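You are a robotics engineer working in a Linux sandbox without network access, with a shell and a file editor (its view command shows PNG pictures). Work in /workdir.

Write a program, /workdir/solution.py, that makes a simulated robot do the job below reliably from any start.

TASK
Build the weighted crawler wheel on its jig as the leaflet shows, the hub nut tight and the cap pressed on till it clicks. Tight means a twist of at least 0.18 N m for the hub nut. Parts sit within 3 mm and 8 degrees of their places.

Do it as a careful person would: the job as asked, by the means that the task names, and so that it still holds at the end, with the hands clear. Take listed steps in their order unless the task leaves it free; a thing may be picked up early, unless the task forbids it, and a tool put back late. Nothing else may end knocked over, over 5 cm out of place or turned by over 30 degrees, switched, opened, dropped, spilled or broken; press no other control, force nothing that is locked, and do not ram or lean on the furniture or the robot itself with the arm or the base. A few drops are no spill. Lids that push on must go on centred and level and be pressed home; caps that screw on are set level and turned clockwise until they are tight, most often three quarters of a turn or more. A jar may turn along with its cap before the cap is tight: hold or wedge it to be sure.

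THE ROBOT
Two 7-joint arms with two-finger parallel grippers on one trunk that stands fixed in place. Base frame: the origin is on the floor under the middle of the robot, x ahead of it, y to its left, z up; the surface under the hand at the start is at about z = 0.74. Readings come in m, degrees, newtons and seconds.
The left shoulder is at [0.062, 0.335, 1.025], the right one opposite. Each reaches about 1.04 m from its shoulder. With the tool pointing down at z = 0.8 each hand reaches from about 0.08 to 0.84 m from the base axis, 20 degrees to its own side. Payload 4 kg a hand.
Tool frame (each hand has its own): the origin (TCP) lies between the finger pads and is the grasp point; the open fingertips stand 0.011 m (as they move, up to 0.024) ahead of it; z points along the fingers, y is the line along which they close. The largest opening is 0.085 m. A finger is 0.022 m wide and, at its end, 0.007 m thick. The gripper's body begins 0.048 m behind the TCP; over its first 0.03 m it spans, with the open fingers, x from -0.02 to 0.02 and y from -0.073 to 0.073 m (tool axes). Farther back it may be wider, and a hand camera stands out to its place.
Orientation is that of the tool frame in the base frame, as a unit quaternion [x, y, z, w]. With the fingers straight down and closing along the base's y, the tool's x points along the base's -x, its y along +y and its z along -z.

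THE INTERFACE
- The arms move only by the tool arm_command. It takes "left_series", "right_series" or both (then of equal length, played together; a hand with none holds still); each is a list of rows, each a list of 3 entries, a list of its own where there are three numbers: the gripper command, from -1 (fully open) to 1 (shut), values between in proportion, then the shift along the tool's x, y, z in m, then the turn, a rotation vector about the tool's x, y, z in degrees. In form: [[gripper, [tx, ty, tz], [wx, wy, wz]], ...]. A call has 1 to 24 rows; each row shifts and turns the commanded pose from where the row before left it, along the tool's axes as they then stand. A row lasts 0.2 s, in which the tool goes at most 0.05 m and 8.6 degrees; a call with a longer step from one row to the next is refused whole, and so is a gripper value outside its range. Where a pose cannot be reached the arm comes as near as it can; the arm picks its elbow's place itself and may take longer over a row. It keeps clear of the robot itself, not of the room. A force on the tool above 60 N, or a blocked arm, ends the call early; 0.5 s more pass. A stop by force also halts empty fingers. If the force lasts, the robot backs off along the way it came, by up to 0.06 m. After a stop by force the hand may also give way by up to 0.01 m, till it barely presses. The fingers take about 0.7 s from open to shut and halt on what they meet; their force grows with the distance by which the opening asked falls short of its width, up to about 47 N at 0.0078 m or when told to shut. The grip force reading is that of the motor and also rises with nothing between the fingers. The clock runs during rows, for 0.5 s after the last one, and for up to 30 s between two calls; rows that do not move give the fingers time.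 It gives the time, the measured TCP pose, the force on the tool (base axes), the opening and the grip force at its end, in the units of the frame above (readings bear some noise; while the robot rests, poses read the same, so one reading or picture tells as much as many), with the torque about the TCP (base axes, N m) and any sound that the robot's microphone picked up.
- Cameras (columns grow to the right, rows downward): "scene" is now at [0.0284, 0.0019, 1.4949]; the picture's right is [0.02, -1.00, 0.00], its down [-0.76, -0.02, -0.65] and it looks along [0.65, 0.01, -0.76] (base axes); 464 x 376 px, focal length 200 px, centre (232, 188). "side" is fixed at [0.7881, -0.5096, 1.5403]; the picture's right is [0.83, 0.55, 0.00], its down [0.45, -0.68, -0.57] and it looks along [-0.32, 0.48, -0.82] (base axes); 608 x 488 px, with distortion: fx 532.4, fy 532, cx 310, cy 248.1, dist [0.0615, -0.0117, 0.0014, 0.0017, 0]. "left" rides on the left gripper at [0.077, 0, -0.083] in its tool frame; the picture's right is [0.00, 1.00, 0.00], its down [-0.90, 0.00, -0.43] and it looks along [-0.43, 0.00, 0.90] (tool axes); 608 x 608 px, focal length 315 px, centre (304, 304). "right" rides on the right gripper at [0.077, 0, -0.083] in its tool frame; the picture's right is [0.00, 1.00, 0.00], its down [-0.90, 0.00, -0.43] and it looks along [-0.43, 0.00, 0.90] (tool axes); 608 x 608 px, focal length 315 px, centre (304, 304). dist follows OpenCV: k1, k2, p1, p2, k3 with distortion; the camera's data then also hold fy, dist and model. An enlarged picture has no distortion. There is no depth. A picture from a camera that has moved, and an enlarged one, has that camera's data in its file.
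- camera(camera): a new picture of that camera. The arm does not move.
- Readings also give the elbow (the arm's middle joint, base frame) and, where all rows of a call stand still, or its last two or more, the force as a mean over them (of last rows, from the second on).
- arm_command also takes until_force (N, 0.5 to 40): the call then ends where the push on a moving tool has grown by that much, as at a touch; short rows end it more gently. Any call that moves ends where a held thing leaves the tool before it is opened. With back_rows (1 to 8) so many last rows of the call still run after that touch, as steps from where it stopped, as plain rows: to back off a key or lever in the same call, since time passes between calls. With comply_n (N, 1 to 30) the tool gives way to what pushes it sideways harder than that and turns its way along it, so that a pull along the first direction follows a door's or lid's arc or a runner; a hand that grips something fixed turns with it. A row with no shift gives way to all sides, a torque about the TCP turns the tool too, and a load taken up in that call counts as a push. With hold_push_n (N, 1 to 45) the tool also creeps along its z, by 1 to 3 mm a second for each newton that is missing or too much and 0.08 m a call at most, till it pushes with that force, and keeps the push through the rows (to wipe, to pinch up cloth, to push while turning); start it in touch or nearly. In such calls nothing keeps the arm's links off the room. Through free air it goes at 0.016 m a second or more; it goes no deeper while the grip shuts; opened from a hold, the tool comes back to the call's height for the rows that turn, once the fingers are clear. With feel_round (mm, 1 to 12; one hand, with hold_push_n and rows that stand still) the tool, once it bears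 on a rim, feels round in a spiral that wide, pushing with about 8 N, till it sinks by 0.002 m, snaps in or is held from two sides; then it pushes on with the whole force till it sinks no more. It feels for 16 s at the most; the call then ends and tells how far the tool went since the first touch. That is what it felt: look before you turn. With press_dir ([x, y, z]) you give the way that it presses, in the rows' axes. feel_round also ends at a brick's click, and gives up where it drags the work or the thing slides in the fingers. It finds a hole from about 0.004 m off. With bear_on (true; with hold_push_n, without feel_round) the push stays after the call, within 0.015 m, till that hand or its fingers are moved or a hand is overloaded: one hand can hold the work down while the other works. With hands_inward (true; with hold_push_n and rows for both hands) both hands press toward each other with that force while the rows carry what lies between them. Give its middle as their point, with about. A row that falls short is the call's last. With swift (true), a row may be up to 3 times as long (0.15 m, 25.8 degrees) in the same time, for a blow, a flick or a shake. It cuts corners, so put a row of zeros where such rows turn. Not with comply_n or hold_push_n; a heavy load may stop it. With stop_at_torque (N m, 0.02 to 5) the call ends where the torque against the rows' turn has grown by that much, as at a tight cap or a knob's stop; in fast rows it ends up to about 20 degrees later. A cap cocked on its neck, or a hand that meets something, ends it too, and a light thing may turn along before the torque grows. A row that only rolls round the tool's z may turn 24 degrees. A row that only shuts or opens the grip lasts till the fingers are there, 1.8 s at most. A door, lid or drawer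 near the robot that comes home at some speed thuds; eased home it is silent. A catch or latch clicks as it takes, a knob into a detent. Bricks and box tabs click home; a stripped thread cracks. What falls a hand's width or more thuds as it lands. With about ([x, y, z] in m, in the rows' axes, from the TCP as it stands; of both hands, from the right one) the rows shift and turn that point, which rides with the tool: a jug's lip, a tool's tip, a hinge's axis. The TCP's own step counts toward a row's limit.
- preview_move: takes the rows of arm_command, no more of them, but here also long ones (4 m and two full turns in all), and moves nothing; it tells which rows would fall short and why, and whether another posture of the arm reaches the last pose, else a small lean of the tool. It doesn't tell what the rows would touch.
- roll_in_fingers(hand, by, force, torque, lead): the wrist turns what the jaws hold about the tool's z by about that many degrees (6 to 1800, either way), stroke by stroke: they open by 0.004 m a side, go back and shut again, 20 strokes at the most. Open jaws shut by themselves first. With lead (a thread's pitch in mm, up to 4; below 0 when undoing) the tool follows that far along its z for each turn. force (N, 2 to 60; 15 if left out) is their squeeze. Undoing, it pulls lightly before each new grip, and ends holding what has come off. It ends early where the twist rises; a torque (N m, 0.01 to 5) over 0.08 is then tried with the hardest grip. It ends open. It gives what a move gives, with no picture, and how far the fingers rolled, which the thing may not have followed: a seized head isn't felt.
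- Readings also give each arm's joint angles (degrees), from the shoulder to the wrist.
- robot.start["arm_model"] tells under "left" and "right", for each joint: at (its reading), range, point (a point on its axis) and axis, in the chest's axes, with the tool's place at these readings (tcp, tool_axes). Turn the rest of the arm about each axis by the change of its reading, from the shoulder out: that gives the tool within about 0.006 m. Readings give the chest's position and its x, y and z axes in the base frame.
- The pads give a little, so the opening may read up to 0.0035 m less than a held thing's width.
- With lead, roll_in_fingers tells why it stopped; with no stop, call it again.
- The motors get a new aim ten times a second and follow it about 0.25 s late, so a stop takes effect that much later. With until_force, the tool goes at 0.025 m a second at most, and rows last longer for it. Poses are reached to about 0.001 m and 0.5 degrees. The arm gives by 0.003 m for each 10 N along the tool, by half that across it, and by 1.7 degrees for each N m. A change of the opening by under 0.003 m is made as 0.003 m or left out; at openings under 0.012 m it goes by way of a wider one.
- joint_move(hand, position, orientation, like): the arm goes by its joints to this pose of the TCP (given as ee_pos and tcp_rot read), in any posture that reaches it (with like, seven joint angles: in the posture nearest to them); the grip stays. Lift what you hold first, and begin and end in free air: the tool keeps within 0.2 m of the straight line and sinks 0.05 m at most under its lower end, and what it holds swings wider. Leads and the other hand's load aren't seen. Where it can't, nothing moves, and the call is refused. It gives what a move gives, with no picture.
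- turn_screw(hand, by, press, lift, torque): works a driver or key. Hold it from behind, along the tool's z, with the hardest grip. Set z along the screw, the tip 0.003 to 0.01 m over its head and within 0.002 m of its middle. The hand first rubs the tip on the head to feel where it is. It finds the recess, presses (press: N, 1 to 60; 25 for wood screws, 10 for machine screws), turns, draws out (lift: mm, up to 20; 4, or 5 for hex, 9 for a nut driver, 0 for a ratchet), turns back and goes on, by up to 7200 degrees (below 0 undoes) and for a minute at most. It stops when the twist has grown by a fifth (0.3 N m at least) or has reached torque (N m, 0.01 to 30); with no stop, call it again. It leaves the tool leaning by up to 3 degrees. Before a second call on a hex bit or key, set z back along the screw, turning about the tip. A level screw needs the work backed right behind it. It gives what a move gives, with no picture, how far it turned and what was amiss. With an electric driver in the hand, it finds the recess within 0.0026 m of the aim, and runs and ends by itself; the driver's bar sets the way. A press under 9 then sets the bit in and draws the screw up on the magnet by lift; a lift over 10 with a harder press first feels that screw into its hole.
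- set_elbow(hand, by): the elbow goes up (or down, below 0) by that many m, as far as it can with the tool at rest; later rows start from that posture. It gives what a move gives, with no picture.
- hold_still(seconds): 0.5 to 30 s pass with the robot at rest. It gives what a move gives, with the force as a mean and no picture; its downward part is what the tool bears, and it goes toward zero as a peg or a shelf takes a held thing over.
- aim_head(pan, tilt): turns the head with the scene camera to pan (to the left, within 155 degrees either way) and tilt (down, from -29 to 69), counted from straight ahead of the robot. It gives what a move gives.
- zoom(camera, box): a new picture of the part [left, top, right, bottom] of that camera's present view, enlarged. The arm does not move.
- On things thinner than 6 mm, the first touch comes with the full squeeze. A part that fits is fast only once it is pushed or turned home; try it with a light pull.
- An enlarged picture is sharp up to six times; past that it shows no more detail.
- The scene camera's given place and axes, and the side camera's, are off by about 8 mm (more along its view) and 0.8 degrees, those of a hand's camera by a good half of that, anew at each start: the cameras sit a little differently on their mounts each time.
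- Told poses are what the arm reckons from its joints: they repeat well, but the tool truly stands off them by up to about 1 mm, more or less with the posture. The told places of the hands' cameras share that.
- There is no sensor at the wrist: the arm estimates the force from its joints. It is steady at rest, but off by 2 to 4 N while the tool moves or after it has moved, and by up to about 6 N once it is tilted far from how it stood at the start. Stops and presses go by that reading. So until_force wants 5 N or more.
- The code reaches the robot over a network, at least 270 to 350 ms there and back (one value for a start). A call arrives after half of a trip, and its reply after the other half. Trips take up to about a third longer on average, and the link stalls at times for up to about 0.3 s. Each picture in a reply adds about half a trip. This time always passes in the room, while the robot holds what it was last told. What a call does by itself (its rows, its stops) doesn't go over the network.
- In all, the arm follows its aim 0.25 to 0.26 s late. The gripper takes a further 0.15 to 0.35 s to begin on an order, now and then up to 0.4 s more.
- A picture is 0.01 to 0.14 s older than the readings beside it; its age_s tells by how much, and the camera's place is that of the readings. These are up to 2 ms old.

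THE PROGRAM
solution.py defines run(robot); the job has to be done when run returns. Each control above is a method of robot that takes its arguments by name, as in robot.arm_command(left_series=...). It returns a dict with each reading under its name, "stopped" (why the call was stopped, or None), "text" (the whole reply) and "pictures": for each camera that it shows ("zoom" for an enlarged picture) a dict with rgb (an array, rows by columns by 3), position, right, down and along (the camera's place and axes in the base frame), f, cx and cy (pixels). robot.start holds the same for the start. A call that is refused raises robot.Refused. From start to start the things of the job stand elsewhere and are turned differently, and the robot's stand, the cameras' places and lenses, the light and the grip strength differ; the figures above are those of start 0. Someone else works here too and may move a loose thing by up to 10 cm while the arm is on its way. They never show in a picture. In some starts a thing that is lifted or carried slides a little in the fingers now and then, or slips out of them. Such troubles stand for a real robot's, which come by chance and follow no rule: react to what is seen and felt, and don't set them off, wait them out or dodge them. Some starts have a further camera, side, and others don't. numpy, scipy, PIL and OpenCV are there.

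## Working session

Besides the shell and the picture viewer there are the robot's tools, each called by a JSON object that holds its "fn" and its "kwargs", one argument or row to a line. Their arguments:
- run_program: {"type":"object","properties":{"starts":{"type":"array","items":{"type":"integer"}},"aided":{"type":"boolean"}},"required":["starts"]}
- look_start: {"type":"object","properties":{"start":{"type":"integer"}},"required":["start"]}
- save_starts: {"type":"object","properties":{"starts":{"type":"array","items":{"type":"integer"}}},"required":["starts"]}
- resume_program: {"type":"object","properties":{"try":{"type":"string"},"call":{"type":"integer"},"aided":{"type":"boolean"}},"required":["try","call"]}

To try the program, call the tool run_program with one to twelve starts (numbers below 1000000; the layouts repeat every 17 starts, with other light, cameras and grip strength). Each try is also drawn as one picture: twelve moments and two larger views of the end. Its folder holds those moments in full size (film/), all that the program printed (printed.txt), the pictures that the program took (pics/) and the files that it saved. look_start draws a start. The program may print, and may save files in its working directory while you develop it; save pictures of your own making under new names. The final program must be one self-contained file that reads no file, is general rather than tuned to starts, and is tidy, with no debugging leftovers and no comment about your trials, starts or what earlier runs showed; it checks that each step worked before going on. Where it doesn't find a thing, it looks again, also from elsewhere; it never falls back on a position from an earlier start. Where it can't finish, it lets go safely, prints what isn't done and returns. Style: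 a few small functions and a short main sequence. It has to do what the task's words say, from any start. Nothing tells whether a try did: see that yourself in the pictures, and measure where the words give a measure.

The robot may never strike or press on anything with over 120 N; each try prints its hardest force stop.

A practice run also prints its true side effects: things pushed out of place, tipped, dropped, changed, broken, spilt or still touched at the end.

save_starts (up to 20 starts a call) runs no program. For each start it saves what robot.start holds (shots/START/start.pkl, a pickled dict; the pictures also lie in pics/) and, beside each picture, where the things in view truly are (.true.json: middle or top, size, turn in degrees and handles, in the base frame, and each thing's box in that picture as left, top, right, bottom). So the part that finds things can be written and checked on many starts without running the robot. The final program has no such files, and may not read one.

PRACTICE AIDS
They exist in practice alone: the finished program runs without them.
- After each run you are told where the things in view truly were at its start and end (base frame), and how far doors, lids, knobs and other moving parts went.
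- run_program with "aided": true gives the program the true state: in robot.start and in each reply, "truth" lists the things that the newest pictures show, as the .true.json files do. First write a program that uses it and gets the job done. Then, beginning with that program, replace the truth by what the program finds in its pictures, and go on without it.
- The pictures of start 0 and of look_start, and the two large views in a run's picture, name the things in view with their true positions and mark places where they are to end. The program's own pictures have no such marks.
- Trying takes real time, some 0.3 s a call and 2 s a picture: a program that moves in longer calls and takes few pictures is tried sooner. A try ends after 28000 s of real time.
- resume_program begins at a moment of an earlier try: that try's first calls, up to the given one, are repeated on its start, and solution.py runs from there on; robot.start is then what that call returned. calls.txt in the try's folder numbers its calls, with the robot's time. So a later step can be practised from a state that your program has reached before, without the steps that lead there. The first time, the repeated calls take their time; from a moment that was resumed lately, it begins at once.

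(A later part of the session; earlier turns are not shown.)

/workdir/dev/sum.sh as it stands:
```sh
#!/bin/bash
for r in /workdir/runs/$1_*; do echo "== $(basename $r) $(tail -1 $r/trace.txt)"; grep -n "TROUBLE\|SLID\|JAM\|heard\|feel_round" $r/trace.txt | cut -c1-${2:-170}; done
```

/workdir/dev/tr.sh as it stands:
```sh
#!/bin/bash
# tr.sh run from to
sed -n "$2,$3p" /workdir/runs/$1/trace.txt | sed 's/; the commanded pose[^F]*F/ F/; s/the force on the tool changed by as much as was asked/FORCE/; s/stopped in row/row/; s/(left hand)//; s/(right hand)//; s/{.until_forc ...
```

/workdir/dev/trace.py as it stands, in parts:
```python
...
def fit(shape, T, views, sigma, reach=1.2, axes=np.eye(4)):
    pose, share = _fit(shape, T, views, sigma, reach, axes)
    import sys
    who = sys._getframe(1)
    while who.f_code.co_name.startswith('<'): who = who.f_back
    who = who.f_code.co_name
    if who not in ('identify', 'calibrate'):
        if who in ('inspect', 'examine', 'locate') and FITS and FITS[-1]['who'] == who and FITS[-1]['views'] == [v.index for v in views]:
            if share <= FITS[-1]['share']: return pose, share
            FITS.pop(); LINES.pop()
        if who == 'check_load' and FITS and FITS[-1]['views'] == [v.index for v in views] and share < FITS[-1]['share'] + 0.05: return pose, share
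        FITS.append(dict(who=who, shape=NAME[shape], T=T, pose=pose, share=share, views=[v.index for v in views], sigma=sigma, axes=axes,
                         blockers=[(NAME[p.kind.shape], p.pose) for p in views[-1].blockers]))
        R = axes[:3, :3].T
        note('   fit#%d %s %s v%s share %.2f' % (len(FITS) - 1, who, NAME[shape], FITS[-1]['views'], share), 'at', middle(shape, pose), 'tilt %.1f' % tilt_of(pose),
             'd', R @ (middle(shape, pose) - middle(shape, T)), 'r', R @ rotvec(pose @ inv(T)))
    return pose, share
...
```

{"fn": "run_program", "kwargs": {
  "starts": [28,29,36,40,35,37],
  "aided": true
}}

```text
start 28: the program ran to its end; ended at 1204 s after 525 calls; force stops 0; side effects: none; picture: runs/013_start28/film.png
truly, at the start (base frame, m): inner rim middle [0.546, 0.085, 0.779], turned 2.0 degrees; brass weight middle [0.634, 0.028, 0.757], turned -35.0 degrees; brass weight middle [0.692, -0.027, 0.757], turned 148.0 degrees; brass weight middle [0.492, -0.19, 0.751], turned 135.0 degrees; brass weight middle [0.512, -0.104, 0.757], turned -67.0 degrees; green lock ring middle [0.54, 0.181, 0.753], turned -113.0 degrees; crawler tyre middle [0.701, 0.115, 0.768], turned -92.0 degrees; outer rim middle [0.67, -0.165, 0.757], turned -90.0 degrees; hub washer middle [0.616, -0.272, 0.749], turned 84.0 degrees; hub nut middle [0.586, -0.22, 0.751], turned 13.0 degrees; hub cap middle [0.697, -0.273, 0.752], turned 0.0 degrees; wheel jig middle [0.615, -0.045, 0.755], turned -90.0 degrees; wheel kit board middle [0.615, -0.045, 0.745], turned -90.0 degrees; transponder middle [0.665, 0.26, 0.748], turned -102.0 degrees; caddy middle [0.532, 0.317, 0.757], turned -90.0 degrees; folded club t-shirt middle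 [0.551, -0.428, 0.771], turned -89.0 degrees
truly, at the end (base frame, m): inner rim middle [0.616, -0.045, 0.789], turned 179.0 degrees; brass weight middle [0.616, -0.064, 0.771], turned -37.0 degrees; brass weight middle [0.597, -0.044, 0.771], turned 165.0 degrees; brass weight middle [0.616, -0.026, 0.771], turned 58.0 degrees; brass weight middle [0.634, -0.045, 0.771], turned -49.0 degrees; green lock ring middle [0.615, -0.044, 0.777], turned 170.0 degrees; crawler tyre middle [0.616, -0.045, 0.781], turned -173.0 degrees; outer rim middle [0.616, -0.045, 0.795], turned 173.0 degrees; hub washer middle [0.615, -0.045, 0.802], turned 54.0 degrees; hub nut middle [0.616, -0.045, 0.811], turned -115.0 degrees; hub cap middle [0.616, -0.045, 0.824], turned -25.0 degrees; caddy middle [0.532, 0.317, 0.757], turned -90.0 degrees; folded club t-shirt middle [0.551, -0.428, 0.771], turned -89.0 degrees; folded club t-shirt middle [0.549, -0.436, 0.75], turned -91.0 degrees
Trying again: what looked like the inner rim is not.
The wheel is built.

start 29: the program ran to its end; ended at 1019 s after 457 calls; force stops 0; side effects: none; picture: runs/013_start29/film.png
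truly, at the start (base frame, m): inner rim middle [0.428, 0.112, 0.777], turned 61.0 degrees; brass weight middle [0.675, 0.135, 0.757], turned -81.0 degrees; brass weight middle [0.694, 0.034, 0.751], turned 43.0 degrees; brass weight middle [0.647, 0.125, 0.757], turned 88.0 degrees; brass weight middle [0.552, -0.014, 0.757], turned 180.0 degrees; green lock ring middle [0.431, 0.327, 0.75], turned 12.0 degrees; crawler tyre middle [0.568, 0.289, 0.768], turned 36.0 degrees; outer rim middle [0.637, -0.043, 0.757], turned 3.0 degrees; hub washer middle [0.613, 0.178, 0.749], turned -143.0 degrees; hub nut middle [0.663, 0.076, 0.751], turned -100.0 degrees; hub cap middle [0.539, 0.038, 0.752], turned 113.0 degrees; folded club t-shirt middle [0.501, -0.278, 0.771], turned -89.0 degrees; folded club t-shirt middle [0.499, -0.286, 0.75], turned -91.0 degrees; wheel jig middle [0.565, 0.105, 0.755], turned -90.0 degrees; caddy middle [0.482, 0.467, 0.757], turned -90.0 degrees; transponder middle [0.615, 0.41, 0.748], turned -102.0 degrees
truly, at the end (base frame, m): inner rim middle [0.566, 0.105, 0.789], turned -91.0 degrees; brass weight middle [0.565, 0.086, 0.771], turned -110.0 degrees; brass weight middle [0.566, 0.123, 0.771], turned 13.0 degrees; brass weight middle [0.585, 0.104, 0.771], turned 85.0 degrees; brass weight middle [0.547, 0.105, 0.771], turned -76.0 degrees; green lock ring middle [0.565, 0.104, 0.777], turned -94.0 degrees; crawler tyre middle [0.565, 0.105, 0.781], turned -161.0 degrees; outer rim middle [0.566, 0.104, 0.795], turned 147.0 degrees; hub washer middle [0.566, 0.105, 0.802], turned 170.0 degrees; hub nut middle [0.566, 0.105, 0.811], turned 73.0 degrees; hub cap middle [0.566, 0.105, 0.824], turned 38.0 degrees; folded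 club t-shirt middle [0.501, -0.278, 0.771], turned -89.0 degrees; folded club t-shirt middle [0.499, -0.286, 0.75], turned -91.0 degrees; caddy middle [0.482, 0.467, 0.757], turned -90.0 degrees; wheel jig middle [0.565, 0.105, 0.755], turned -91.0 degrees; wheel kit board middle [0.565, 0.105, 0.745], turned -90.0 degrees
Trying again: the brass weight is not where it was.
The wheel is built.

start 36: the program ran to its end; ended at 1131 s after 503 calls; force stops 0; side effects: none; picture: runs/013_start36/film.png
truly, at the start (base frame, m): inner rim middle [0.567, 0.141, 0.779], turned -92.0 degrees; brass weight middle [0.798, 0.17, 0.751], turned 46.0 degrees; brass weight middle [0.593, -0.142, 0.757], turned 155.0 degrees; brass weight middle [0.561, 0.027, 0.757], turned 4.0 degrees; brass weight middle [0.532, 0.08, 0.751], turned 73.0 degrees; green lock ring middle [0.606, 0.246, 0.753], turned 146.0 degrees; crawler tyre middle [0.715, 0.26, 0.768], turned -90.0 degrees; outer rim middle [0.72, -0.015, 0.757], turned -90.0 degrees; hub washer middle [0.6, -0.035, 0.749], turned -132.0 degrees; hub nut middle [0.763, 0.116, 0.751], turned 14.0 degrees; hub cap middle [0.732, -0.12, 0.752], turned -154.0 degrees; folded club t-shirt middle [0.601, -0.278, 0.771], turned -89.0 degrees; folded club t-shirt middle [0.599, -0.286, 0.75], turned -91.0 degrees; caddy middle [0.582, 0.467, 0.757], turned -90.0 degrees; wheel jig middle [0.665, 0.105, 0.755], turned -90.0 degrees; wheel kit board middle [0.665, 0.105, 0.745], turned -90.0 degrees
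truly, at the end (base frame, m): inner rim middle [0.667, 0.105, 0.789], turned -91.0 degrees; brass weight middle [0.666, 0.086, 0.771], turned -70.0 degrees; brass weight middle [0.648, 0.105, 0.771], turned -112.0 degrees; brass weight middle [0.667, 0.123, 0.771], turned 8.0 degrees; brass weight middle [0.686, 0.105, 0.771], turned 74.0 degrees; green lock ring middle [0.667, 0.104, 0.777], turned 112.0 degrees; crawler tyre middle [0.666, 0.104, 0.781], turned -177.0 degrees; outer rim middle [0.667, 0.104, 0.795], turned 132.0 degrees; hub washer middle [0.667, 0.105, 0.802], turned -152.0 degrees; hub nut middle [0.667, 0.105, 0.811], turned 125.0 degrees; hub cap middle [0.667, 0.105, 0.824], turned -60.0 degrees; folded club t-shirt middle [0.601, -0.278, 0.771], turned -89.0 degrees; folded club t-shirt middle [0.599, -0.286, 0.75], turned -91.0 degrees; caddy middle [0.582, 0.467, 0.757], turned -90.0 degrees
Trying again: the brass weight does not go into its seat.
The wheel is built.

start 40: the program ran to its end; ended at 1402 s after 612 calls; force stops 0; side effects: none; picture: runs/013_start40/film.png
truly, at the start (base frame, m): inner rim middle [0.522, 0.168, 0.779], turned 110.0 degrees; brass weight middle [0.643, -0.044, 0.757], turned -109.0 degrees; brass weight middle [0.749, 0.13, 0.751], turned 81.0 degrees; brass weight middle [0.607, -0.139, 0.757], turned -33.0 degrees; brass weight middle [0.661, -0.1, 0.757], turned 83.0 degrees; green lock ring middle [0.483, 0.283, 0.751], turned -151.0 degrees; crawler tyre middle [0.655, 0.229, 0.768], turned -146.0 degrees; outer rim middle [0.723, 0.053, 0.757], turned -88.0 degrees; hub washer middle [0.68, -0.025, 0.749], turned 128.0 degrees; hub nut middle [0.493, 0.079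, 0.747], turned 115.0 degrees; hub cap middle [0.742, -0.077, 0.747], turned -93.0 degrees; folded club t-shirt middle [0.551, -0.328, 0.771], turned -89.0 degrees; folded club t-shirt middle [0.549, -0.336, 0.75], turned -91.0 degrees; wheel jig middle [0.615, 0.055, 0.755], turned -90.0 degrees; wheel kit board middle [0.615, 0.055, 0.745], turned -90.0 degrees; caddy middle [0.532, 0.417, 0.757], turned -90.0 degrees
truly, at the end (base frame, m): inner rim middle [0.616, 0.056, 0.789], turned -3.0 degrees; brass weight middle [0.617, 0.075, 0.771], turned 158.0 degrees; brass weight middle [0.614, 0.036, 0.771], turned 134.0 degrees; brass weight middle [0.596, 0.057, 0.771], turned 74.0 degrees; brass weight middle [0.635, 0.055, 0.771], turned 128.0 degrees; green lock ring middle [0.615, 0.056, 0.777], turned 99.0 degrees; crawler tyre middle [0.615, 0.056, 0.781], turned 119.0 degrees; outer rim middle [0.615, 0.056, 0.795], turned 135.0 degrees; hub washer middle [0.615, 0.056, 0.802], turned 100.0 degrees; hub nut middle [0.616, 0.056, 0.811], turned -136.0 degrees; hub cap middle [0.616, 0.056, 0.824], turned 101.0 degrees; folded club t-shirt middle [0.551, -0.328, 0.771], turned -89.0 degrees; folded club t-shirt middle [0.549, -0.336, 0.75], turned -91.0 degrees; caddy middle [0.532, 0.417, 0.757], turned -90.0 degrees
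Trying again: the hub cap is not where it was.
Trying again: the right hand fell short.
The wheel is built.

start 35: the program ran to its end; ended at 1044 s after 456 calls; force stops 0; side effects: none; picture: runs/013_start35/film.png
truly, at the start (base frame, m): inner rim middle [0.454, 0.156, 0.779], turned 77.0 degrees; brass weight middle [0.441, 0.023, 0.751], turned -23.0 degrees; brass weight middle [0.605, -0.141, 0.757], turned 68.0 degrees; brass weight middle [0.696, 0.137, 0.751], turned -118.0 degrees; brass weight middle [0.667, -0.125, 0.757], turned 66.0 degrees; green lock ring middle [0.477, 0.334, 0.753], turned -114.0 degrees; crawler tyre middle [0.615, 0.26, 0.768], turned -90.0 degrees; outer rim middle [0.461, -0.095, 0.757], turned 99.0 degrees; hub washer middle [0.683, -0.009, 0.747], turned 118.0 degrees; hub nut middle [0.643, 0.097, 0.751], turned -24.0 degrees; hub cap middle [0.648, -0.093, 0.752], turned -161.0 degrees; folded club t-shirt middle [0.501, -0.278, 0.771], turned -89.0 degrees; folded club t-shirt middle [0.499, -0.286, 0.75], turned -91.0 degrees; wheel jig middle [0.565, 0.105, 0.755], turned -90.0 degrees; wheel kit board middle [0.565, 0.105, 0.745], turned -90.0 degrees; orange club t-shirt middle [0.782, -0.271, 0.779], its own corners (two of the hem, then the upper outer ends) [[0.777, -0.352, 0.746], [0.759, -0.276, 0.745], [0.88, -0.255, 0.745], [0.709, -0.332, 0.747]], the middle of its top edge [0.835, -0.18, 0.745], 17% lying open
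truly, at the end (base frame, m): inner rim middle [0.565, 0.105, 0.789], turned -3.0 degrees; brass weight middle [0.585, 0.104, 0.771], turned -25.0 degrees; brass weight middle [0.565, 0.087, 0.771], turned 49.0 degrees; brass weight middle [0.546, 0.107, 0.771], turned 30.0 degrees; brass weight middle [0.567, 0.125, 0.771], turned 65.0 degrees; green lock ring middle [0.566, 0.105, 0.777], turned 153.0 degrees; crawler tyre middle [0.565, 0.106, 0.781], turned -82.0 degrees; outer rim middle [0.565, 0.105, 0.795], turned -34.0 degrees; hub washer middle [0.565, 0.106, 0.802], turned -139.0 degrees; hub nut middle [0.565, 0.105, 0.811], turned 103.0 degrees; hub cap middle [0.565, 0.105, 0.824], turned 4.0 degrees; folded club t-shirt middle [0.501, -0.278, 0.771], turned -89.0 degrees; folded club t-shirt middle [0.499, -0.286, 0.75], turned -91.0 degrees; caddy middle [0.482, 0.467, 0.757], turned -90.0 degrees; wheel jig middle [0.565, 0.105, 0.755], turned -91.0 degrees; wheel kit board middle [0.565, 0.105, 0.745], turned -90.0 degrees
The wheel is built.

start 37: the program ran to its end; ended at 1116 s after 530 calls; force stops 0; side effects: none; picture: runs/013_start37/film.png
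truly, at the start (base frame, m): inner rim middle [0.563, 0.22, 0.779], turned -90.0 degrees; brass weight middle [0.612, -0.107, 0.757], turned -7.0 degrees; brass weight middle [0.49, 0.076, 0.751], turned -56.0 degrees; brass weight middle [0.693, 0.111, 0.757], turned 120.0 degrees; brass weight middle [0.57, -0.121, 0.757], turned 149.0 degrees; green lock ring middle [0.491, 0.332, 0.751], turned 12.0 degrees; crawler tyre middle [0.665, 0.26, 0.768], turned -90.0 degrees; outer rim middle [0.636, -0.014, 0.757], turned 116.0 degrees; hub washer middle [0.731, -0.074, 0.748], turned 76.0 degrees; hub nut middle [0.521, -0.034, 0.751], turned -159.0 degrees; hub cap middle [0.718, 0.053, 0.752], turned -23.0 degrees; folded club t-shirt middle [0.551, -0.278, 0.771], turned -89.0 degrees; caddy middle [0.532, 0.467, 0.757], turned -90.0 degrees; folded club t-shirt middle [0.549, -0.286, 0.75], turned -91.0 degrees; transponder middle [0.665, 0.41, 0.748], turned -102.0 degrees; stopwatch middle [0.671, 0.487, 0.748], turned -82.0 degrees
truly, at the end (base frame, m): inner rim middle [0.616, 0.105, 0.789], turned 177.0 degrees; brass weight middle [0.597, 0.105, 0.771], turned -24.0 degrees; brass weight middle [0.615, 0.086, 0.771], turned -149.0 degrees; brass weight middle [0.616, 0.124, 0.771], turned 117.0 degrees; brass weight middle [0.634, 0.104, 0.771], turned -167.0 degrees; green lock ring middle [0.615, 0.104, 0.777], turned -96.0 degrees; crawler tyre middle [0.616, 0.105, 0.781], turned -48.0 degrees; outer rim middle [0.616, 0.105, 0.795], turned 79.0 degrees; hub washer middle [0.615, 0.104, 0.802], turned 77.0 degrees; hub nut middle [0.616, 0.105, 0.811], turned 109.0 degrees; hub cap middle [0.616, 0.105, 0.824], turned -98.0 degrees; folded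 club t-shirt middle [0.551, -0.278, 0.771], turned -89.0 degrees; folded club t-shirt middle [0.549, -0.286, 0.75], turned -91.0 degrees; caddy middle [0.532, 0.467, 0.757], turned -90.0 degrees
Trying again: stopped in row 4 (right hand): the held thing left the tool; the commanded pose is now the measured one.
Trying again: stopped in row 4 (left hand): the held thing left the tool; the commanded pose is now the measured one.
The wheel is built.
```

```bash
cd /workdir; dev/sum.sh 013 150; cp -r src /tmp/src_013
```

```text
== 013_start28 max left elbow y [0.3462, 85.1] cpu 81
71:!! TROUBLE what looked like the inner rim is not
154:   LOAD SLID [-2.4   0.45  1.17] [ 0.01 -1.15  0.  ] true-est [ 1.36 -0.88 -1.1 ]
261:   GAP 24.8 JAM
382:     [r t=1181] {'hold_push_n': 25}  ['heard: snap'] F [-5.6 -4.5 24.8] p [615.9 -45.  853.8] w 0.0
== 013_start29 max left elbow y [0.443, 1.1] cpu 76
97:!! TROUBLE the brass weight is not where it was
140:   LOAD SLID [ 0.98 -0.19 -2.37] [ 0.38  0.15 -0.  ] true-est [-0.2   0.93 -1.11]
193:   GAP 8.3 JAM
197:   GAP 8.4 JAM
264:   LOAD SLID [-0.54 -0.15  1.74] [ 0.16  0.12 -0.  ] true-est [ 1.32  0.82 -1.42]
371:     [l t=999] {'hold_push_n': 15}  ['heard: snap'] F [-2.1  3.5 14.8] p [565.7 103.9 854.3] w 0.0
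== 013_start35 max left elbow y [0.3619, 432.5] cpu 66
172:   LOAD SLID [-0.53 -0.09  2.72] [-0.44  0.76  0.01] true-est [ 0.53  0.49 -2.79]
268:   LOAD SLID [-1.74 -0.14 -1.09] [-0.04  0.15  0.03] true-est [ 0.17 -0.35  0.  ]
354:     [r t=1025] {'hold_push_n': 25}  ['heard: snap'] F [-4.9 -7.6 24. ] p [565.5 105.2 853.8] w 0.0
== 013_start36 max left elbow y [0.4083, 1.1] cpu 71
177:   GAP 8.1 JAM
182:   GAP 7.8 JAM
186:   GAP 7.7 JAM
191:   GAP 6.7 JAM
196:   GAP 7.9 JAM
200:   GAP 8.2 JAM
204:   GAP 7.7 JAM
205:!! TROUBLE the brass weight does not go into its seat
237:   GAP 6.5 JAM
241:   GAP 7.2 JAM
245:   GAP 6.1 JAM
249:   GAP 9.3 JAM
312:   LOAD SLID [ 2.79  0.23 -2.55] [-0.28 -0.06 -0.03] true-est [ 0.34 -0.81  0.16]
357:   LOAD SLID [ 1.66  0.19 -2.21] [-0.59 -0.32 -0.09] true-est [ 0.65 -1.02  0.22]
421:     [l t=1109] {'hold_push_n': 35}  ['heard: snap'] F [-10.9   0.9  34.6] p [666.1 104.7 853.7] w 0.0
== 013_start37 max left elbow y [0.466, 1.1] cpu 75
102:   LOAD SLID [-0.28 -0.53  1.59] [-0.36 -0.62 -0.  ] true-est [ 1.92  1.27 -3.4 ]
109:   GAP 7.1 JAM
114:   GAP 7.0 JAM
119:   GAP 7.0 JAM
122:   LOAD SLID [ 2.31  0.31 -1.76] [-0.13  0.58  0.  ] true-est [-0.66  0.55  0.03]
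241:   GAP 23.1 JAM
282:!! TROUBLE stopped in row 4 (right hand): the held thing left the tool; the commanded pose is now the measured one
324:!! TROUBLE stopped in row 4 (left hand): the held thing left the tool; the commanded pose is now the measured one
391:   LOAD SLID [ 2.96 -0.21 -1.55] [0.21 0.54 0.03] true-est [ 0.97 -0.33  0.43]
405:     [l t=1098] {'hold_push_n': 25}  ['heard: snap'] F [-6.9  2.  25.9] p [615.8 105.  853.7] w 0.0
== 013_start40 max left elbow y [0.4059, 1070.0] cpu 150
172:   LOAD SLID [-2.39  0.47 -1.05] [-0.74 -1.27  0.09] true-est [ 2.35 -0.13 -1.1 ]
180:   GAP 8.7 JAM
185:   GAP 8.7 JAM
253:   LOAD SLID [ 2.12  0.2  -2.35] [-0.33 -0.07 -0.03] true-est [ 1.1  -0.5   0.32]
347:   LOAD SLID [ 2.07 -0.21 -1.95] [-0.31 -1.13  0.66] true-est [0.85 1.42 1.11]
369:!! TROUBLE the hub cap is not where it was
395:   GAP 4.6 JAM
399:   GAP 4.5 JAM
403:   GAP 4.6 JAM
407:   GAP 4.6 JAM
411:   GAP 4.8 JAM
415:   GAP 4.6 JAM
419:   GAP 4.7 JAM
420:!! TROUBLE the right hand fell short
458:     [r t=1382] {'hold_push_n': 25}  ['heard: snap'] F [-9.4 -8.9 24.8] p [615.   55.3 854.4] w 0.0
```

View /workdir/runs/013_start37/film.png

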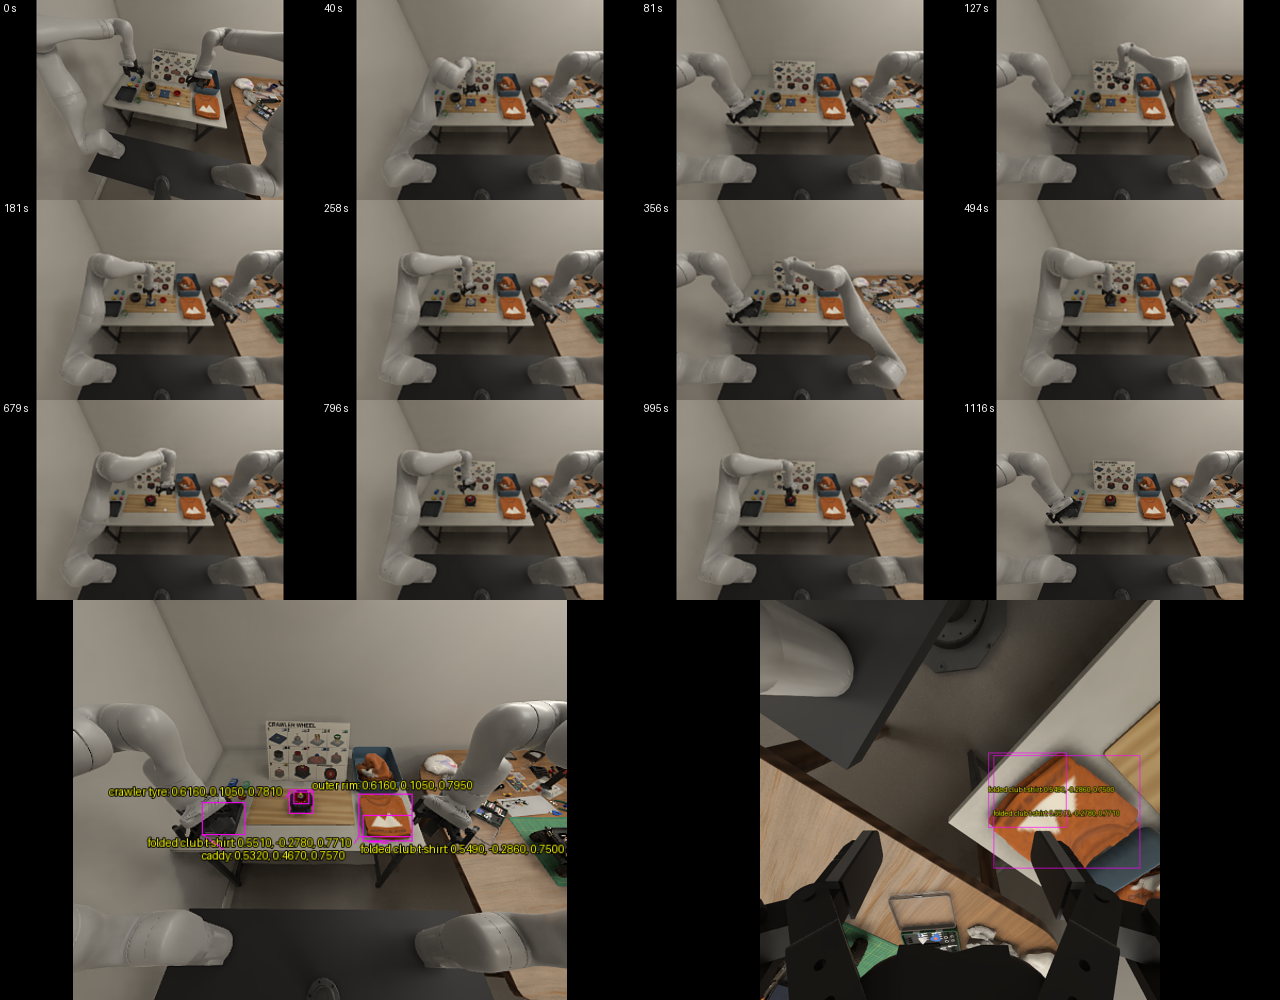

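```bash
cd /workdir && dev/tr.sh 013_start28 66 80 190; echo; dev/tr.sh 013_start37 266 345 170
```

```text
 fit#64 best_fit INNER v[27, 28] share 0.02 at [541.71 88.91 779.43] tilt 10.0 d [-0.01 -0. 0.12] r [-0.02 -0. -0.22]
 fit#65 best_fit INNER v[27, 28] share 0.02 at [541.7 88.87 779.48] tilt 10.0 d [-0.03 -0.04 0.17] r [-0.03 -0.05 0.15]
 fit#66 best_fit INNER v[27, 28] share 0.02 at [541.71 88.95 779.58] tilt 10.1 d [-0.01 0.04 0.27] r [ 0.05 -0.03 -0.4 ]
 fit#67 best_fit INNER v[27, 28] share 0.02 at [541.69 88.9 779.41] tilt 10.0 d [-0.03 -0. 0.1 ] r [ 0.03 -0.03 0.3 ]
 fit#68 best_fit INNER v[27, 28] share 0.01 at [541.75 88.93 779.4 ] tilt 10.0 d [0.03 0.03 0.09] r [-0.16 0.16 -1.83]
!! TROUBLE what looked like the inner rim is not
 [l t=188] grip 85.0 F [ 1. 0.8 -2.2] p [548. 84.3 864.8] w 85.3
 [l t=190] grip 85.0 F [ 1.2 0.7 -1.9] p [547.3 84.3 894.7] w 85.3
 fit#69 best_fit PEG v[30] share 0.96 at [614.58 -45.31 763.89] tilt 0.0 d [ 0.07 -0.27 0.01] r [ 0. -0. -0.]
 fit#70 best_fit PEG v[30] share 0.96 at [614.58 -45.31 763.89] tilt 0.0 d [-0.08 0.05 0.01] r [ 0. -0. -0.]
 fit#71 best_fit PEG v[30] share 0.95 at [614.58 -45.31 763.89] tilt 0.0 d [-0.08 0.05 0.01] r [ 0. -0. 3.68]
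 fit#72 examine INNER v[31, 32] share 0.04 at [614.32 -44.9 789.16] tilt 0.3 d [-0.19 0.14 -0.22] r [-0.12 -0.25 0.4 ]
 fit#73 best_fit INNER v[38, 39] share 0.66 at [601.51 123.19 778.31] tilt 0.5 d [ 0.26 0.39 -0.42] r [ 0.13 -0.17 0.14]
 fit#74 best_fit INNER v[38, 39] share 0.69 at [601.57 123.26 778.66] tilt 0.1 d [-0.33 0.11 -0.74] r [ 0.02 0.14 -0.15]
 fit#75 best_fit INNER v[38, 39] share 0.54 at [601.56 123.29 778.32] tilt 0.2 d [-0.34 0.14 -1.08] r [-0.04 0.2 0.65]

 GAP -1.5 
 [l t=551] grip 76.5 F [-0.9 0.9 0.7] p [615. 105.1 817.9] w 76.8
 [l t=554] grip 85.0 F [-1.2 0.6 1.2] p [615.4 105.9 858.8] w 84.8
 fit#173 examine OUTER v[100, 101] share 0.78 at [616.47 105.73 795.06] tilt 0.1 d [-0.47 0.85 -2.59] r [ 0.07 -0.01 -0.01]
 fit#174 best_fit WASHER v[103, 104] share 0.79 at [733.05 -73.25 748.86] tilt 26.8 d [-0.39 -0.27 2.15] r [-0.32 1.21 0.1 ]
 fit#175 best_fit WASHER v[103, 104] share 0.81 at [733.05 -73.25 748.87] tilt 26.8 d [0.03 0.51 1.54] r [ 0.11 4.78 -0.1 ]
 fit#176 best_fit WASHER v[103, 104] share 0.81 at [733.05 -73.23 748.91] tilt 26.8 d [ 0.18 -0.08 0.38] r [ 0.08 -5.18 -0.13]
 fit#177 best_fit WASHER v[103, 104] share 0.38 at [733.05 -73.5 748.09] tilt 23.7 d [-0.11 0.86 2.18] r [ 0.21 11.68 -0.25]
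 fit#178 best_fit WASHER v[103, 104] share 0.20 at [733.49 -74.18 747.16] tilt 17.2 d [-0.39 0.6 1.25] r [ 2.42 7.58 -1.46]
 fit#179 best_fit WASHER v[103, 104] share 0.81 at [733.05 -73.23 748.9 ] tilt 26.8 d [ 0. 0. -0.] r [-0.01 -0.01 -0.06]
PICK hub washer right t=577 cost 7.6 lean 32/9/32 held [-8.97 -0. 27.36] stretch 692/585 roll 177/257 goal [ 0. 0. 43.]
 [r t=580] grip 31.9 F [0.9 0.1 1.3] p [730.6 -56.3 867. ] w 31.6
 fit#180 pick WASHER v[104, 105] share 0.75 at [733.11 -73.78 748.72] tilt 26.7 d [ 0.06 -0.55 -0.18] r [-0.13 -0.15 0.11]
 [r t=586] uf12 F [1.3 2.2 1.4] p [738. -75.3 774.3] w 31.6
 [r t=588] grip 10.9 F [2.4 2.6 0.8] p [738. -76.3 773.9] w 20.0
 [r t=591] row 4 : the held thing left the tool F [1. 2.5 1.3] p [702.2 -17.3 823.1] w 10.8
!! TROUBLE row 4 : the held thing left the tool; the commanded pose is now the measured one
 [r t=592] grip 16.8 F [1.1 2.1 2. ] p [702.1 -17.2 823.3] w 16.8
 [r t=596] grip 85.0 F [-0.2 0.3 -1.7] p [702.1 -17.6 873.6] w 85.2
 fit#181 best_fit OUTER v[107] share 0.72 at [616.98 105.68 795.53] tilt 0.0 d [ 0.79 -0.36 0.02] r [ 0. -0. -0.]
 fit#182 best_fit OUTER v[107] share 0.72 at [616.98 105.68 795.53] tilt 0.0 d [ 0.1 -0.09 0.02] r [ 0. -0. -0.]
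 fit#183 best_fit OUTER v[107] share 0.73 at [616.99 105.68 795.53] tilt 0.0 d [ 0.1 -0.09 0.02] r [ 0. -0. -0.]
 fit#184 examine WASHER v[108, 109] share 0.17 at [616.68 106.05 802.78] tilt 3.2 d [ 0.5 0.01 -0.23] r [-1.91 -2.56 0. ]
 fit#185 best_fit WASHER v[115, 116] share 0.17 at [728.24 -50.1 746.34] tilt 8.2 d [-0.22 0.06 0.4 ] r [-2.31 1.36 -0.12]
 fit#186 best_fit WASHER v[115, 116] share 0.87 at [726.44 -50.55 750.86] tilt 0.4 d [0.23 0.41 0.86] r [-0.01 -0.35 0.02]
 fit#187 best_fit WASHER v[115, 116] share 0.11 at [725.52 -53.09 744.81] tilt 4.0 d [0.02 0.09 0.81] r [-3.69 1.52 0. ]
 fit#188 best_fit WASHER v[115, 116] share 0.17 at [725.48 -52.46 746.56] tilt 6.7 d [0.33 0.5 0.65] r [ 4.29 -3.33 -0.16]
 fit#189 best_fit WASHER v[115, 116] share 0.21 at [726.14 -52.4 746.87] tilt 6.6 d [0.04 0.56 0.96] r [ 3.63 3.96 -0.04]
 fit#190 best_fit WASHER v[115, 116] share 0.87 at [726.44 -50.54 750.88] tilt 0.3 d [0. 0.01 0.02] r [0.05 0.02 0.01]
PICK hub washer right t=632 cost 3.5 lean 8/8/8 held [-3.39 -0. 26.91] stretch 684/692 roll 154/122 goal [ 0. 0. 43.]
 [r t=635] grip 31.9 F [-0.3 0.4 1.5] p [725.8 -32.3 866.6] w 32.4
 fit#191 pick WASHER v[116, 117] share 0.84 at [726.08 -50.93 750.83] tilt 0.2 d [-0.36 -0.4 -0.05] r [-0.06 0.1 -0. ]
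 [r t=642] uf12 F [ 1.8 0.8 -0.2] p [724.5 -52.1 771.4] w 32.0
 [r t=643] grip 10.9 F [1.3 1.1 1.7] p [724.4 -51.7 772.2] w 19.6
 fit#192 check_load WASHER v[118] share 0.71 at [615.95 106.35 862.04] tilt 1.4 d [0.25 0.19 0.04] r [ 0.1 -1.58 0.02]
 LOAD [0.25 0.19 0.04] [ 0.1 -1.58 0.02] true-est [ 0.53 1.29 -0.89]
 fit#193 best_fit STUD v[119] share 0.86 at [616.22 106.02 815.51] tilt 0.0 d [ 0.04 -0.02 0. ] r [ 0. -0. -0.]
 fit#194 best_fit STUD v[119] share 0.86 at [616.22 106.02 815.52] tilt 0.0 d [ 0.04 -0.02 0. ] r [ 0. -0. -0.]
 fit#195 best_fit STUD v[119] share 0.86 at [616.22 106.01 815.51] tilt 0.0 d [ 0.03 -0.02 0. ] r [ 0. -0. -0.]
 fit#196 check_load WASHER v[120] share 0.72 at [616.18 105.51 840.86] tilt 0.8 d [-0.02 0.06 -0.04] r [ 0.01 -0.54 0. ]
 LOAD [-0.02 0.06 -0.04] [ 0.01 -0.54 0. ] true-est [ 0.18 0.54 -1.13]
 [r t=655] uf9 F [2. 1.3 0.1] p [614.4 106.7 825.6] w 19.6
 GAP -1.0 
 [r t=656] grip 25.6 F [1.9 1.2 0. ] p [614.4 106.7 825.6] w 25.6
 [r t=660] grip 85.0 F [-0.4 0.5 1.7] p [614.6 106.9 870.1] w 85.2
 fit#197 examine WASHER v[121, 122] share 0.78 at [617.29 106.18 803.04] tilt 0.3 d [ 0.1 -0. 0.03] r [-0.09 -0.3 -0. ]
 fit#198 best_fit NUT v[124, 125] share 0.76 at [521.56 -33.29 751.41] tilt 0.5 d [ 0.04 -0.12 -0.61] r [ 0.94 0.09 -0.01]
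 fit#199 best_fit NUT v[124, 125] share 0.76 at [521.56 -33.28 751.4 ] tilt 0.5 d [ 0.04 -0.12 0.2 ] r [ 0.17 -0.46 -0.02]
 fit#200 best_fit NUT v[124, 125] share 0.17 at [521.03 -30.83 746.78] tilt 3.1 d [ 0.12 -0.62 1.58] r [ 3.09 -0.08 -0.1 ]
 fit#201 best_fit NUT v[124, 125] share 0.18 at [521.01 -30.92 747.34] tilt 5.3 d [ 0.2 -1.18 0.81] r [-6.7 0.49 0.19]
 fit#202 best_fit NUT v[124, 125] share 0.16 at [521.17 -30.76 746.77] tilt 4.0 d [-0.63 -0.71 0.24] r [-4.58 7.77 0.39]
 fit#203 best_fit NUT v[124, 125] share 0.76 at [521.56 -33.28 751.4 ] tilt 0.5 d [-0. 0.01 -0.01] r [-0. -0.01 -0.01]
PICK hub nut left t=683 cost 0.9 lean 0/0/0 held [ 0. 0. 27.03] stretch 591/613 roll 69/52 goal [-0. -0. 55.5]
 [l t=686] grip 37.6 F [-0.7 1.3 1.3] p [525.2 -48.6 863.2] w 38.0
 fit#204 pick NUT v[125, 126] share 0.74 at [521.6 -33.42 751.53] tilt 0.1 d [ 0.04 -0.14 0.12] r [-0.22 0.43 0. ]
 [l t=693] uf12 F [-1.5 0.8 0.4] p [521. -34. 772.5] w 38.0
 [l t=695] grip 16.6 F [-1.4 0.5 0.6] p [521. -34. 772.9] w 25.6
 [l t=698] row 4 : the held thing left the tool F [-1.6 0.7 0.1] p [568.9 36.1 840.1] w 16.4
!! TROUBLE row 4 : the held thing left the tool; the commanded pose is now the measured one
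 [l t=699] grip 22.4 F [-1.6 0.6 -0.5] p [569. 36. 840.1] w 22.4
 [l t=702] grip 85.0 F [-2.1 1.3 0.4] p [568.7 36.3 870. ] w 85.2
 fit#205 best_fit OUTER v[128] share 0.78 at [616.58 105.7 794.7 ] tilt 0.0 d [1.13 0.06 0.05] r [ 0. -0. -0.]
 fit#206 best_fit OUTER v[128] share 0.78 at [616.62 105.71 794.7 ] tilt 0.0 d [-0.45 -0.25 0.05] r [ 0. -0. -0.]
 fit#207 best_fit OUTER v[128] share 0.78 at [616.62 105.71 794.69] tilt 0.0 d [-0.45 -0.25 0.04] r [ 0. -0. -0.]
 fit#208 examine NUT v[129, 130] share 0.18 at [616.4 106.44 816.61] tilt 2.7 d [ 0.23 0.25 -0.04] r [ 1.93 -1.81 -0.01]
 fit#209 best_fit NUT v[140, 141] share 0.83 at [540.16 -7.09 751.36] tilt 0.5 d [ 0.21 -0.01 -0.65] r [ 0.62 0.07 -0.01]
 fit#210 best_fit NUT v[140, 141] share 0.83 at [540.16 -7.08 751.35] tilt 0.5 d [ 0.21 -0.01 0.15] r [ 0.28 -0.38 -0.01]
 fit#211 best_fit NUT v[140, 141] share 0.83 at [540.16 -7.08 751.36] tilt 0.5 d [-0. 0. -0.01] r [ 0. -0. -0.01]
PICK hub nut left t=757 cost 0.9 lean 0/0/0 held [ 0. 0. 27.03] stretch 590/613 roll 66/52 goal [-0. -0. 55.5]
 [l t=760] grip 37.6 F [-1. 0.2 1.2] p [543.2 -22.6 862.3] w 38.0
 fit#212 pick NUT v[141, 142] share 0.79 at [540.21 -7.11 751.43] tilt 0.3 d [ 0.05 -0.03 0.07] r [-0.03 0.18 0. ]
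 [l t=767] uf12 F [-1.6 0.2 2. ] p [539. -7.4 772.8] w 38.0
 [l t=768] grip 16.6 F [-1.5 0.2 2.2] p [539. -7.3 772.9] w 25.2
 fit#213 check_load NUT v[143] share 0.67 at [614.88 106.1 863.73] tilt 0.8 d [ 0.02 -0.22 0.01] r [ 0.13 1.01 -0. ]
 fit#214 check_load NUT v[143] share 0.73 at [615.19 106.28 863.3 ] tilt 0.4 d [ 1.93 -0.22 -2.57] r [ 0.14 0.65 -0. ]
 LOAD [ 0.02 -0.22 0.01] [ 0.13 1.01 -0. ] true-est [-0.06 -0.15 -0.27]
 fit#215 best_fit STUD v[144] share 0.75 at [616.3 106.07 814.66] tilt 0.0 d [0.85 0.43 0.01] r [0. 0. 0.]
 fit#216 best_fit STUD v[144] share 0.76 at [616.32 106.08 814.65] tilt 0.0 d [-0.11 -0.12 0. ] r [0. 0. 0.]
 fit#217 best_fit STUD v[144] share 0.78 at [616.32 106.08 814.65] tilt 0.0 d [-0.11 -0.12 0. ] r [0. 0. 0.]
 fit#218 check_load NUT v[145] share 0.71 at [616.32 105.2 841.82] tilt 0.4 d [-0.01 0.01 0.01] r [-0.01 0.06 0. ]
```

```bash
cd /workdir && sed -i "s/while who.f_code.co_name.startswith('<'): who/while who.f_code.co_name.startswith('<') or who.f_code.co_name == 'best_fit': who/" dev/trace.py; dev/tr.sh 013_start36 160 256 150 | grep -v "best_fit WEIGHT\|grip 85"
```

```text
PICK brass weight left t=356 cost 3.0 lean 16/16/16 held [-6.89 -0. 37.64] stretch 671/652 roll 197/82 goal [ 0. -19. 4.]
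 [l t=359] grip 24.0 F [-0.6 -1.2 0.8] p [781.6 156.5 862.7] w 23.9
 fit#121 pick WEIGHT v[64, 65] share 0.91 at [798.23 170.71 751.4 ] tilt 0.1 d [-0.07 0.13 -0.03] r [-0.06 0.07 -0. ]
 [l t=365] uf12 F [-0.6 -2. 1.3] p [792.9 170.6 775.4] w 23.9
 [l t=367] grip 3.0 F [-0.3 -0.5 1. ] p [793.4 170.9 776.3] w 11.6
 fit#122 check_load WEIGHT v[66] share 0.40 at [664.95 86.42 816.69] tilt 1.8 d [0.37 0.26 0.08] r [-0.55 -1.03 -0.16]
 fit#123 check_load WEIGHT v[66] share 0.45 at [664.51 87.57 812.31] tilt 1.7 d [-0.61 0.19 1.36] r [-0.46 1.8 -0.12]
 LOAD [0.37 0.26 0.08] [-0.55 -1.03 -0.16] true-est [ 1.66 -0.4 -0.9 ]
 fit#124 best_fit INNER v[67] share 0.62 at [665.21 105.61 789.32] tilt 0.0 d [ 0.43 -0.03 0. ] r [ 0. -0. -0.16]
 fit#125 best_fit INNER v[67] share 0.62 at [665.5 106.13 789.31] tilt 0.0 d [-0.17 -0.07 -0.01] r [ 0. -0. 0.24]
 fit#126 best_fit INNER v[67] share 0.56 at [665.49 106.11 789.31] tilt 0.0 d [-0.19 -0.08 -0.01] r [ 0. -0. 1.7]
 fit#127 check_load WEIGHT v[68] share 0.45 at [665.24 87.05 794.49] tilt 0.2 d [ 0.1 0.02 -0.03] r [-0.22 -0.1 -0.07]
 LOAD [ 0.1 0.02 -0.03] [-0.22 -0.1 -0.07] true-est [ 2.4 -0.31 -0.83]
 [l t=381] uf9 row 6 : FORCE F [-1.8 -0.2 1.6] p [666.7 91.6 805.8] w 11.6
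 GAP 8.1 JAM
 fit#128 check_load WEIGHT v[69] share 0.46 at [665.25 87.36 786.56] tilt 0.5 d [-0.04 0.08 -0.07] r [-0.24 -0.31 -0.07]
 fit#129 check_load WEIGHT v[69] share 0.53 at [664.38 86.84 782.8 ] tilt 17.3 d [-0.41 0.06 0.71] r [ 0.59 -0.86 0. ]
 LOAD [-0.04 0.08 -0.07] [-0.24 -0.31 -0.07] true-est [ 1.78 -1.1 -1.99]
 [l t=387] uf9 row 5 : FORCE F [-4.1 -1.4 1.4] p [666.6 91.1 805.4] w 11.6
 GAP 7.8 JAM
 fit#130 check_load WEIGHT v[70] share 0.43 at [665.8 86.77 786.59] tilt 0.3 d [-0.03 0.07 -0.06] r [-0.27 -0.39 -0.08]
 LOAD [-0.03 0.07 -0.06] [-0.27 -0.39 -0.08] true-est [ 2.31 -0.7 -1.78]
 [l t=392] uf9 row 5 : FORCE F [-3.3 -1.4 1.9] p [666. 92.4 805.3] w 11.6
 GAP 7.7 JAM
 fit#131 check_load WEIGHT v[71] share 0.44 at [666.1 88.05 786.49] tilt 0.1 d [-0.03 0.04 -0.05] r [-0.04 -0.32 -0.01]
 fit#132 check_load WEIGHT v[71] share 0.51 at [666.23 89.92 784.31] tilt 6.0 d [ 0.46 0.06 -0.42] r [-0.68 -0.1 -0.31]
 LOAD [-0.03 0.04 -0.05] [-0.04 -0.32 -0.01] true-est [ 2.37 -0.47 -0.81]
 [l t=398] uf9 row 6 : FORCE F [-3.6 -0.1 0.8] p [666.8 91.9 804.2] w 11.6
 GAP 6.7 JAM
 fit#133 check_load WEIGHT v[72] share 0.45 at [667.01 86.99 787.83] tilt 0.5 d [-0.02 -0. -0.05] r [ 0.16 -0.36 0.06]
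 fit#134 check_load WEIGHT v[72] share 0.51 at [666.53 86.92 784.18] tilt 17.1 d [-0.51 0.14 0.56] r [ 0.49 -0.82 0.01]
 LOAD [-0.02 -0. -0.05] [ 0.16 -0.36 0.06] true-est [ 2.5 -0.56 -1.46]
 [l t=403] uf9 row 6 : FORCE F [-2.7 -0.3 1.5] p [666.3 92.1 805.3] w 11.6
 GAP 7.9 JAM
 fit#135 check_load WEIGHT v[73] share 0.45 at [664.44 87.76 786.23] tilt 0.3 d [-0.05 -0. -0.05] r [-0.02 -0.37 -0. ]
 LOAD [-0.05 -0. -0.05] [-0.02 -0.37 -0. ] true-est [ 2.04 -1.03 -1.16]
 [l t=409] uf9 row 6 : FORCE F [-2.2 -0.9 2.2] p [665.9 90.5 805.6] w 11.6
 GAP 8.2 JAM
 fit#136 check_load WEIGHT v[74] share 0.45 at [665.56 85.83 786.91] tilt 0.2 d [ 0.02 -0. -0.03] r [ 0.02 -0.03 0.01]
 LOAD [ 0.02 -0. -0.03] [ 0.02 -0.03 0.01] true-est [ 2.25 -0.94 -1.42]
 [l t=414] uf9 row 6 : FORCE F [-1.8 -0.5 1.6] p [666.4 93.4 805. ] w 11.6
 GAP 7.7 JAM
!! TROUBLE the brass weight does not go into its seat
 fit#137 check_load WEIGHT v[76] share 0.42 at [798.59 169.54 780.43] tilt 0.8 d [ 0.04 0.09 -0.02] r [-0.52 0.1 -0.18]
 fit#138 check_load WEIGHT v[76] share 0.49 at [799.3 169.87 780.95] tilt 3.8 d [ 2.04 -0.26 -2.97] r [ 0.66 -2.53 0.18]
 LOAD [ 0.04 0.09 -0.02] [-0.52 0.1 -0.18] true-est [ 1.86 0.51 -1.03]
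 [l t=425] uf9 F [-1.4 -2.1 0. ] p [793.7 169.9 777.1] w 11.6
 GAP -0.8 
 [l t=427] grip 17.6 F [-1.6 -2.5 0.6] p [793.7 169.9 776.9] w 17.6
 fit#139 best_fit INNER v[77] share 0.28 at [664.74 105.72 789.32] tilt 0.0 d [-0.03 0.08 -0. ] r [0. 0. 0.01]
 fit#140 best_fit INNER v[77] share 0.73 at [666.54 105.38 789.31] tilt 0.0 d [-0.31 -0.05 -0.01] r [-0. 0. -0.03]
 fit#141 best_fit INNER v[77] share 0.64 at [666.54 105.4 789.31] tilt 0.0 d [-0.31 -0.03 -0.01] r [-0. 0. 0.19]
 fit#142 examine WEIGHT v[78, 79] share 0.08 at [667.01 86.1 781.09] tilt 1.3 d [-0. -0.06 0.27] r [-0.3 -1.29 -0. ]
PICK brass weight left t=454 cost 3.0 lean 16/16/16 held [-6.89 -0. 37.64] stretch 681/652 roll 216/82 goal [ 0. -19. 4.]
 [l t=458] grip 24.0 F [-0.9 -2. 0.4] p [784.1 158.3 862.2] w 24.4
 fit#149 pick WEIGHT v[82, 83] share 0.86 at [800.25 171.11 751.11] tilt 0.1 d [-0.06 0.18 -0.09] r [-0.05 0.04 -0. ]
 [l t=465] uf12 F [-0.2 -1. 0.1] p [795.7 170.5 774.6] w 24.4
 [l t=467] grip 3.0 F [-0.1 -1. 0.4] p [795.9 170.5 775.1] w 12.0
 fit#150 check_load WEIGHT v[84] share 0.44 at [663.94 87.45 816.02] tilt 1.0 d [-0.1 0.32 -0.04] r [-1.07 0.32 -0.3 ]
 fit#151 check_load WEIGHT v[84] share 0.54 at [663.64 89.36 812.52] tilt 5.3 d [-0.39 -0.04 0.36] r [ 0.11 -0.72 0.02]
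 LOAD [-0.1 0.32 -0.04] [-1.07 0.32 -0.3 ] true-est [ 2.14 -0.45 -2.48]
 fit#152 best_fit INNER v[85] share 0.32 at [665.24 105.74 789.32] tilt 0.0 d [ 0.47 0.1 -0. ] r [ 0. -0. 0.67]
 fit#153 best_fit INNER v[85] share 0.68 at [666.26 106.02 789.31] tilt 0.0 d [-0.13 0.03 -0.01] r [ 0. -0. 0.72]
 fit#154 best_fit INNER v[85] share 0.69 at [666.24 106.03 789.31] tilt 0.0 d [-0.14 0.03 -0.01] r [ 0. -0. -0.72]
 fit#155 check_load WEIGHT v[86] share 0.46 at [667.04 86.59 794.93] tilt 0.4 d [ 0.02 0.03 -0. ] r [-0.3 0.13 -0.08]
 LOAD [ 0.02 0.03 -0. ] [-0.3 0.13 -0.08] true-est [ 2.34 -0.34 -2.53]
 [l t=481] uf9 row 6 : FORCE F [-3.4 -1.9 2.4] p [667.1 89.7 804.4] w 12.0
 GAP 6.5 JAM
 fit#156 check_load WEIGHT v[87] share 0.46 at [668.28 88.02 786.59] tilt 0.0 d [-0. -0.01 0. ] r [ 0.14 -0.01 0.04]
 LOAD [-0. -0.01 0. ] [ 0.14 -0.01 0.04] true-est [ 2.66 -1.2 -2.77]
 [l t=487] uf9 row 6 : FORCE F [-2.8 -2.6 0.8] p [667.9 88.5 805.1] w 12.0
 GAP 7.2 JAM
 fit#157 check_load WEIGHT v[88] share 0.45 at [666.34 87.39 786.71] tilt 0.1 d [ 0. -0.01 -0.01] r [0.14 0.03 0.04]
 LOAD [ 0. -0.01 -0.01] [0.14 0.03 0.04] true-est [ 2.07 -0.99 -2.82]
 [l t=492] uf9 row 7 : FORCE F [-3.8 -1.4 0.8] p [667.3 90.5 804. ] w 12.0
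 GAP 6.1 JAM
 fit#158 check_load WEIGHT v[89] share 0.46 at [667.96 88.28 787.34] tilt 0.1 d [-0.01 0.01 -0. ] r [ 0.06 -0.06 0.02]
 LOAD [-0.01 0.01 -0. ] [ 0.06 -0.06 0.02] true-est [ 2.85 -0.56 -1.95]
 [l t=498] uf9 row 6 : FORCE F [-0.7 -2.8 0.2] p [668.5 88.3 807.2] w 12.0
 GAP 9.3 JAM
 fit#159 check_load WEIGHT v[90] share 0.40 at [668.11 87.63 786.71] tilt 0.2 d [-0.01 -0.01 -0. ] r [ 0.18 -0.03 0.05]
 LOAD [-0.01 -0.01 -0. ] [ 0.18 -0.03 0.05] true-est [ 2.24 -1.27 -2.76]
 [l t=504] uf9 F [-2.4 -3.2 2.7] p [667. 90.6 797.4] w 12.0
 GAP -0.5 
 [l t=506] grip 18.0 F [-0.1 -2.2 1.6] p [668. 91.7 796.4] w 18.3
 fit#160 examine WEIGHT v[91, 92] share 0.74 at [666.8 86.91 770.81] tilt 1.0 d [-0.13 -0.04 -0.01] r [ 0.94 -0.46 0.01]
```

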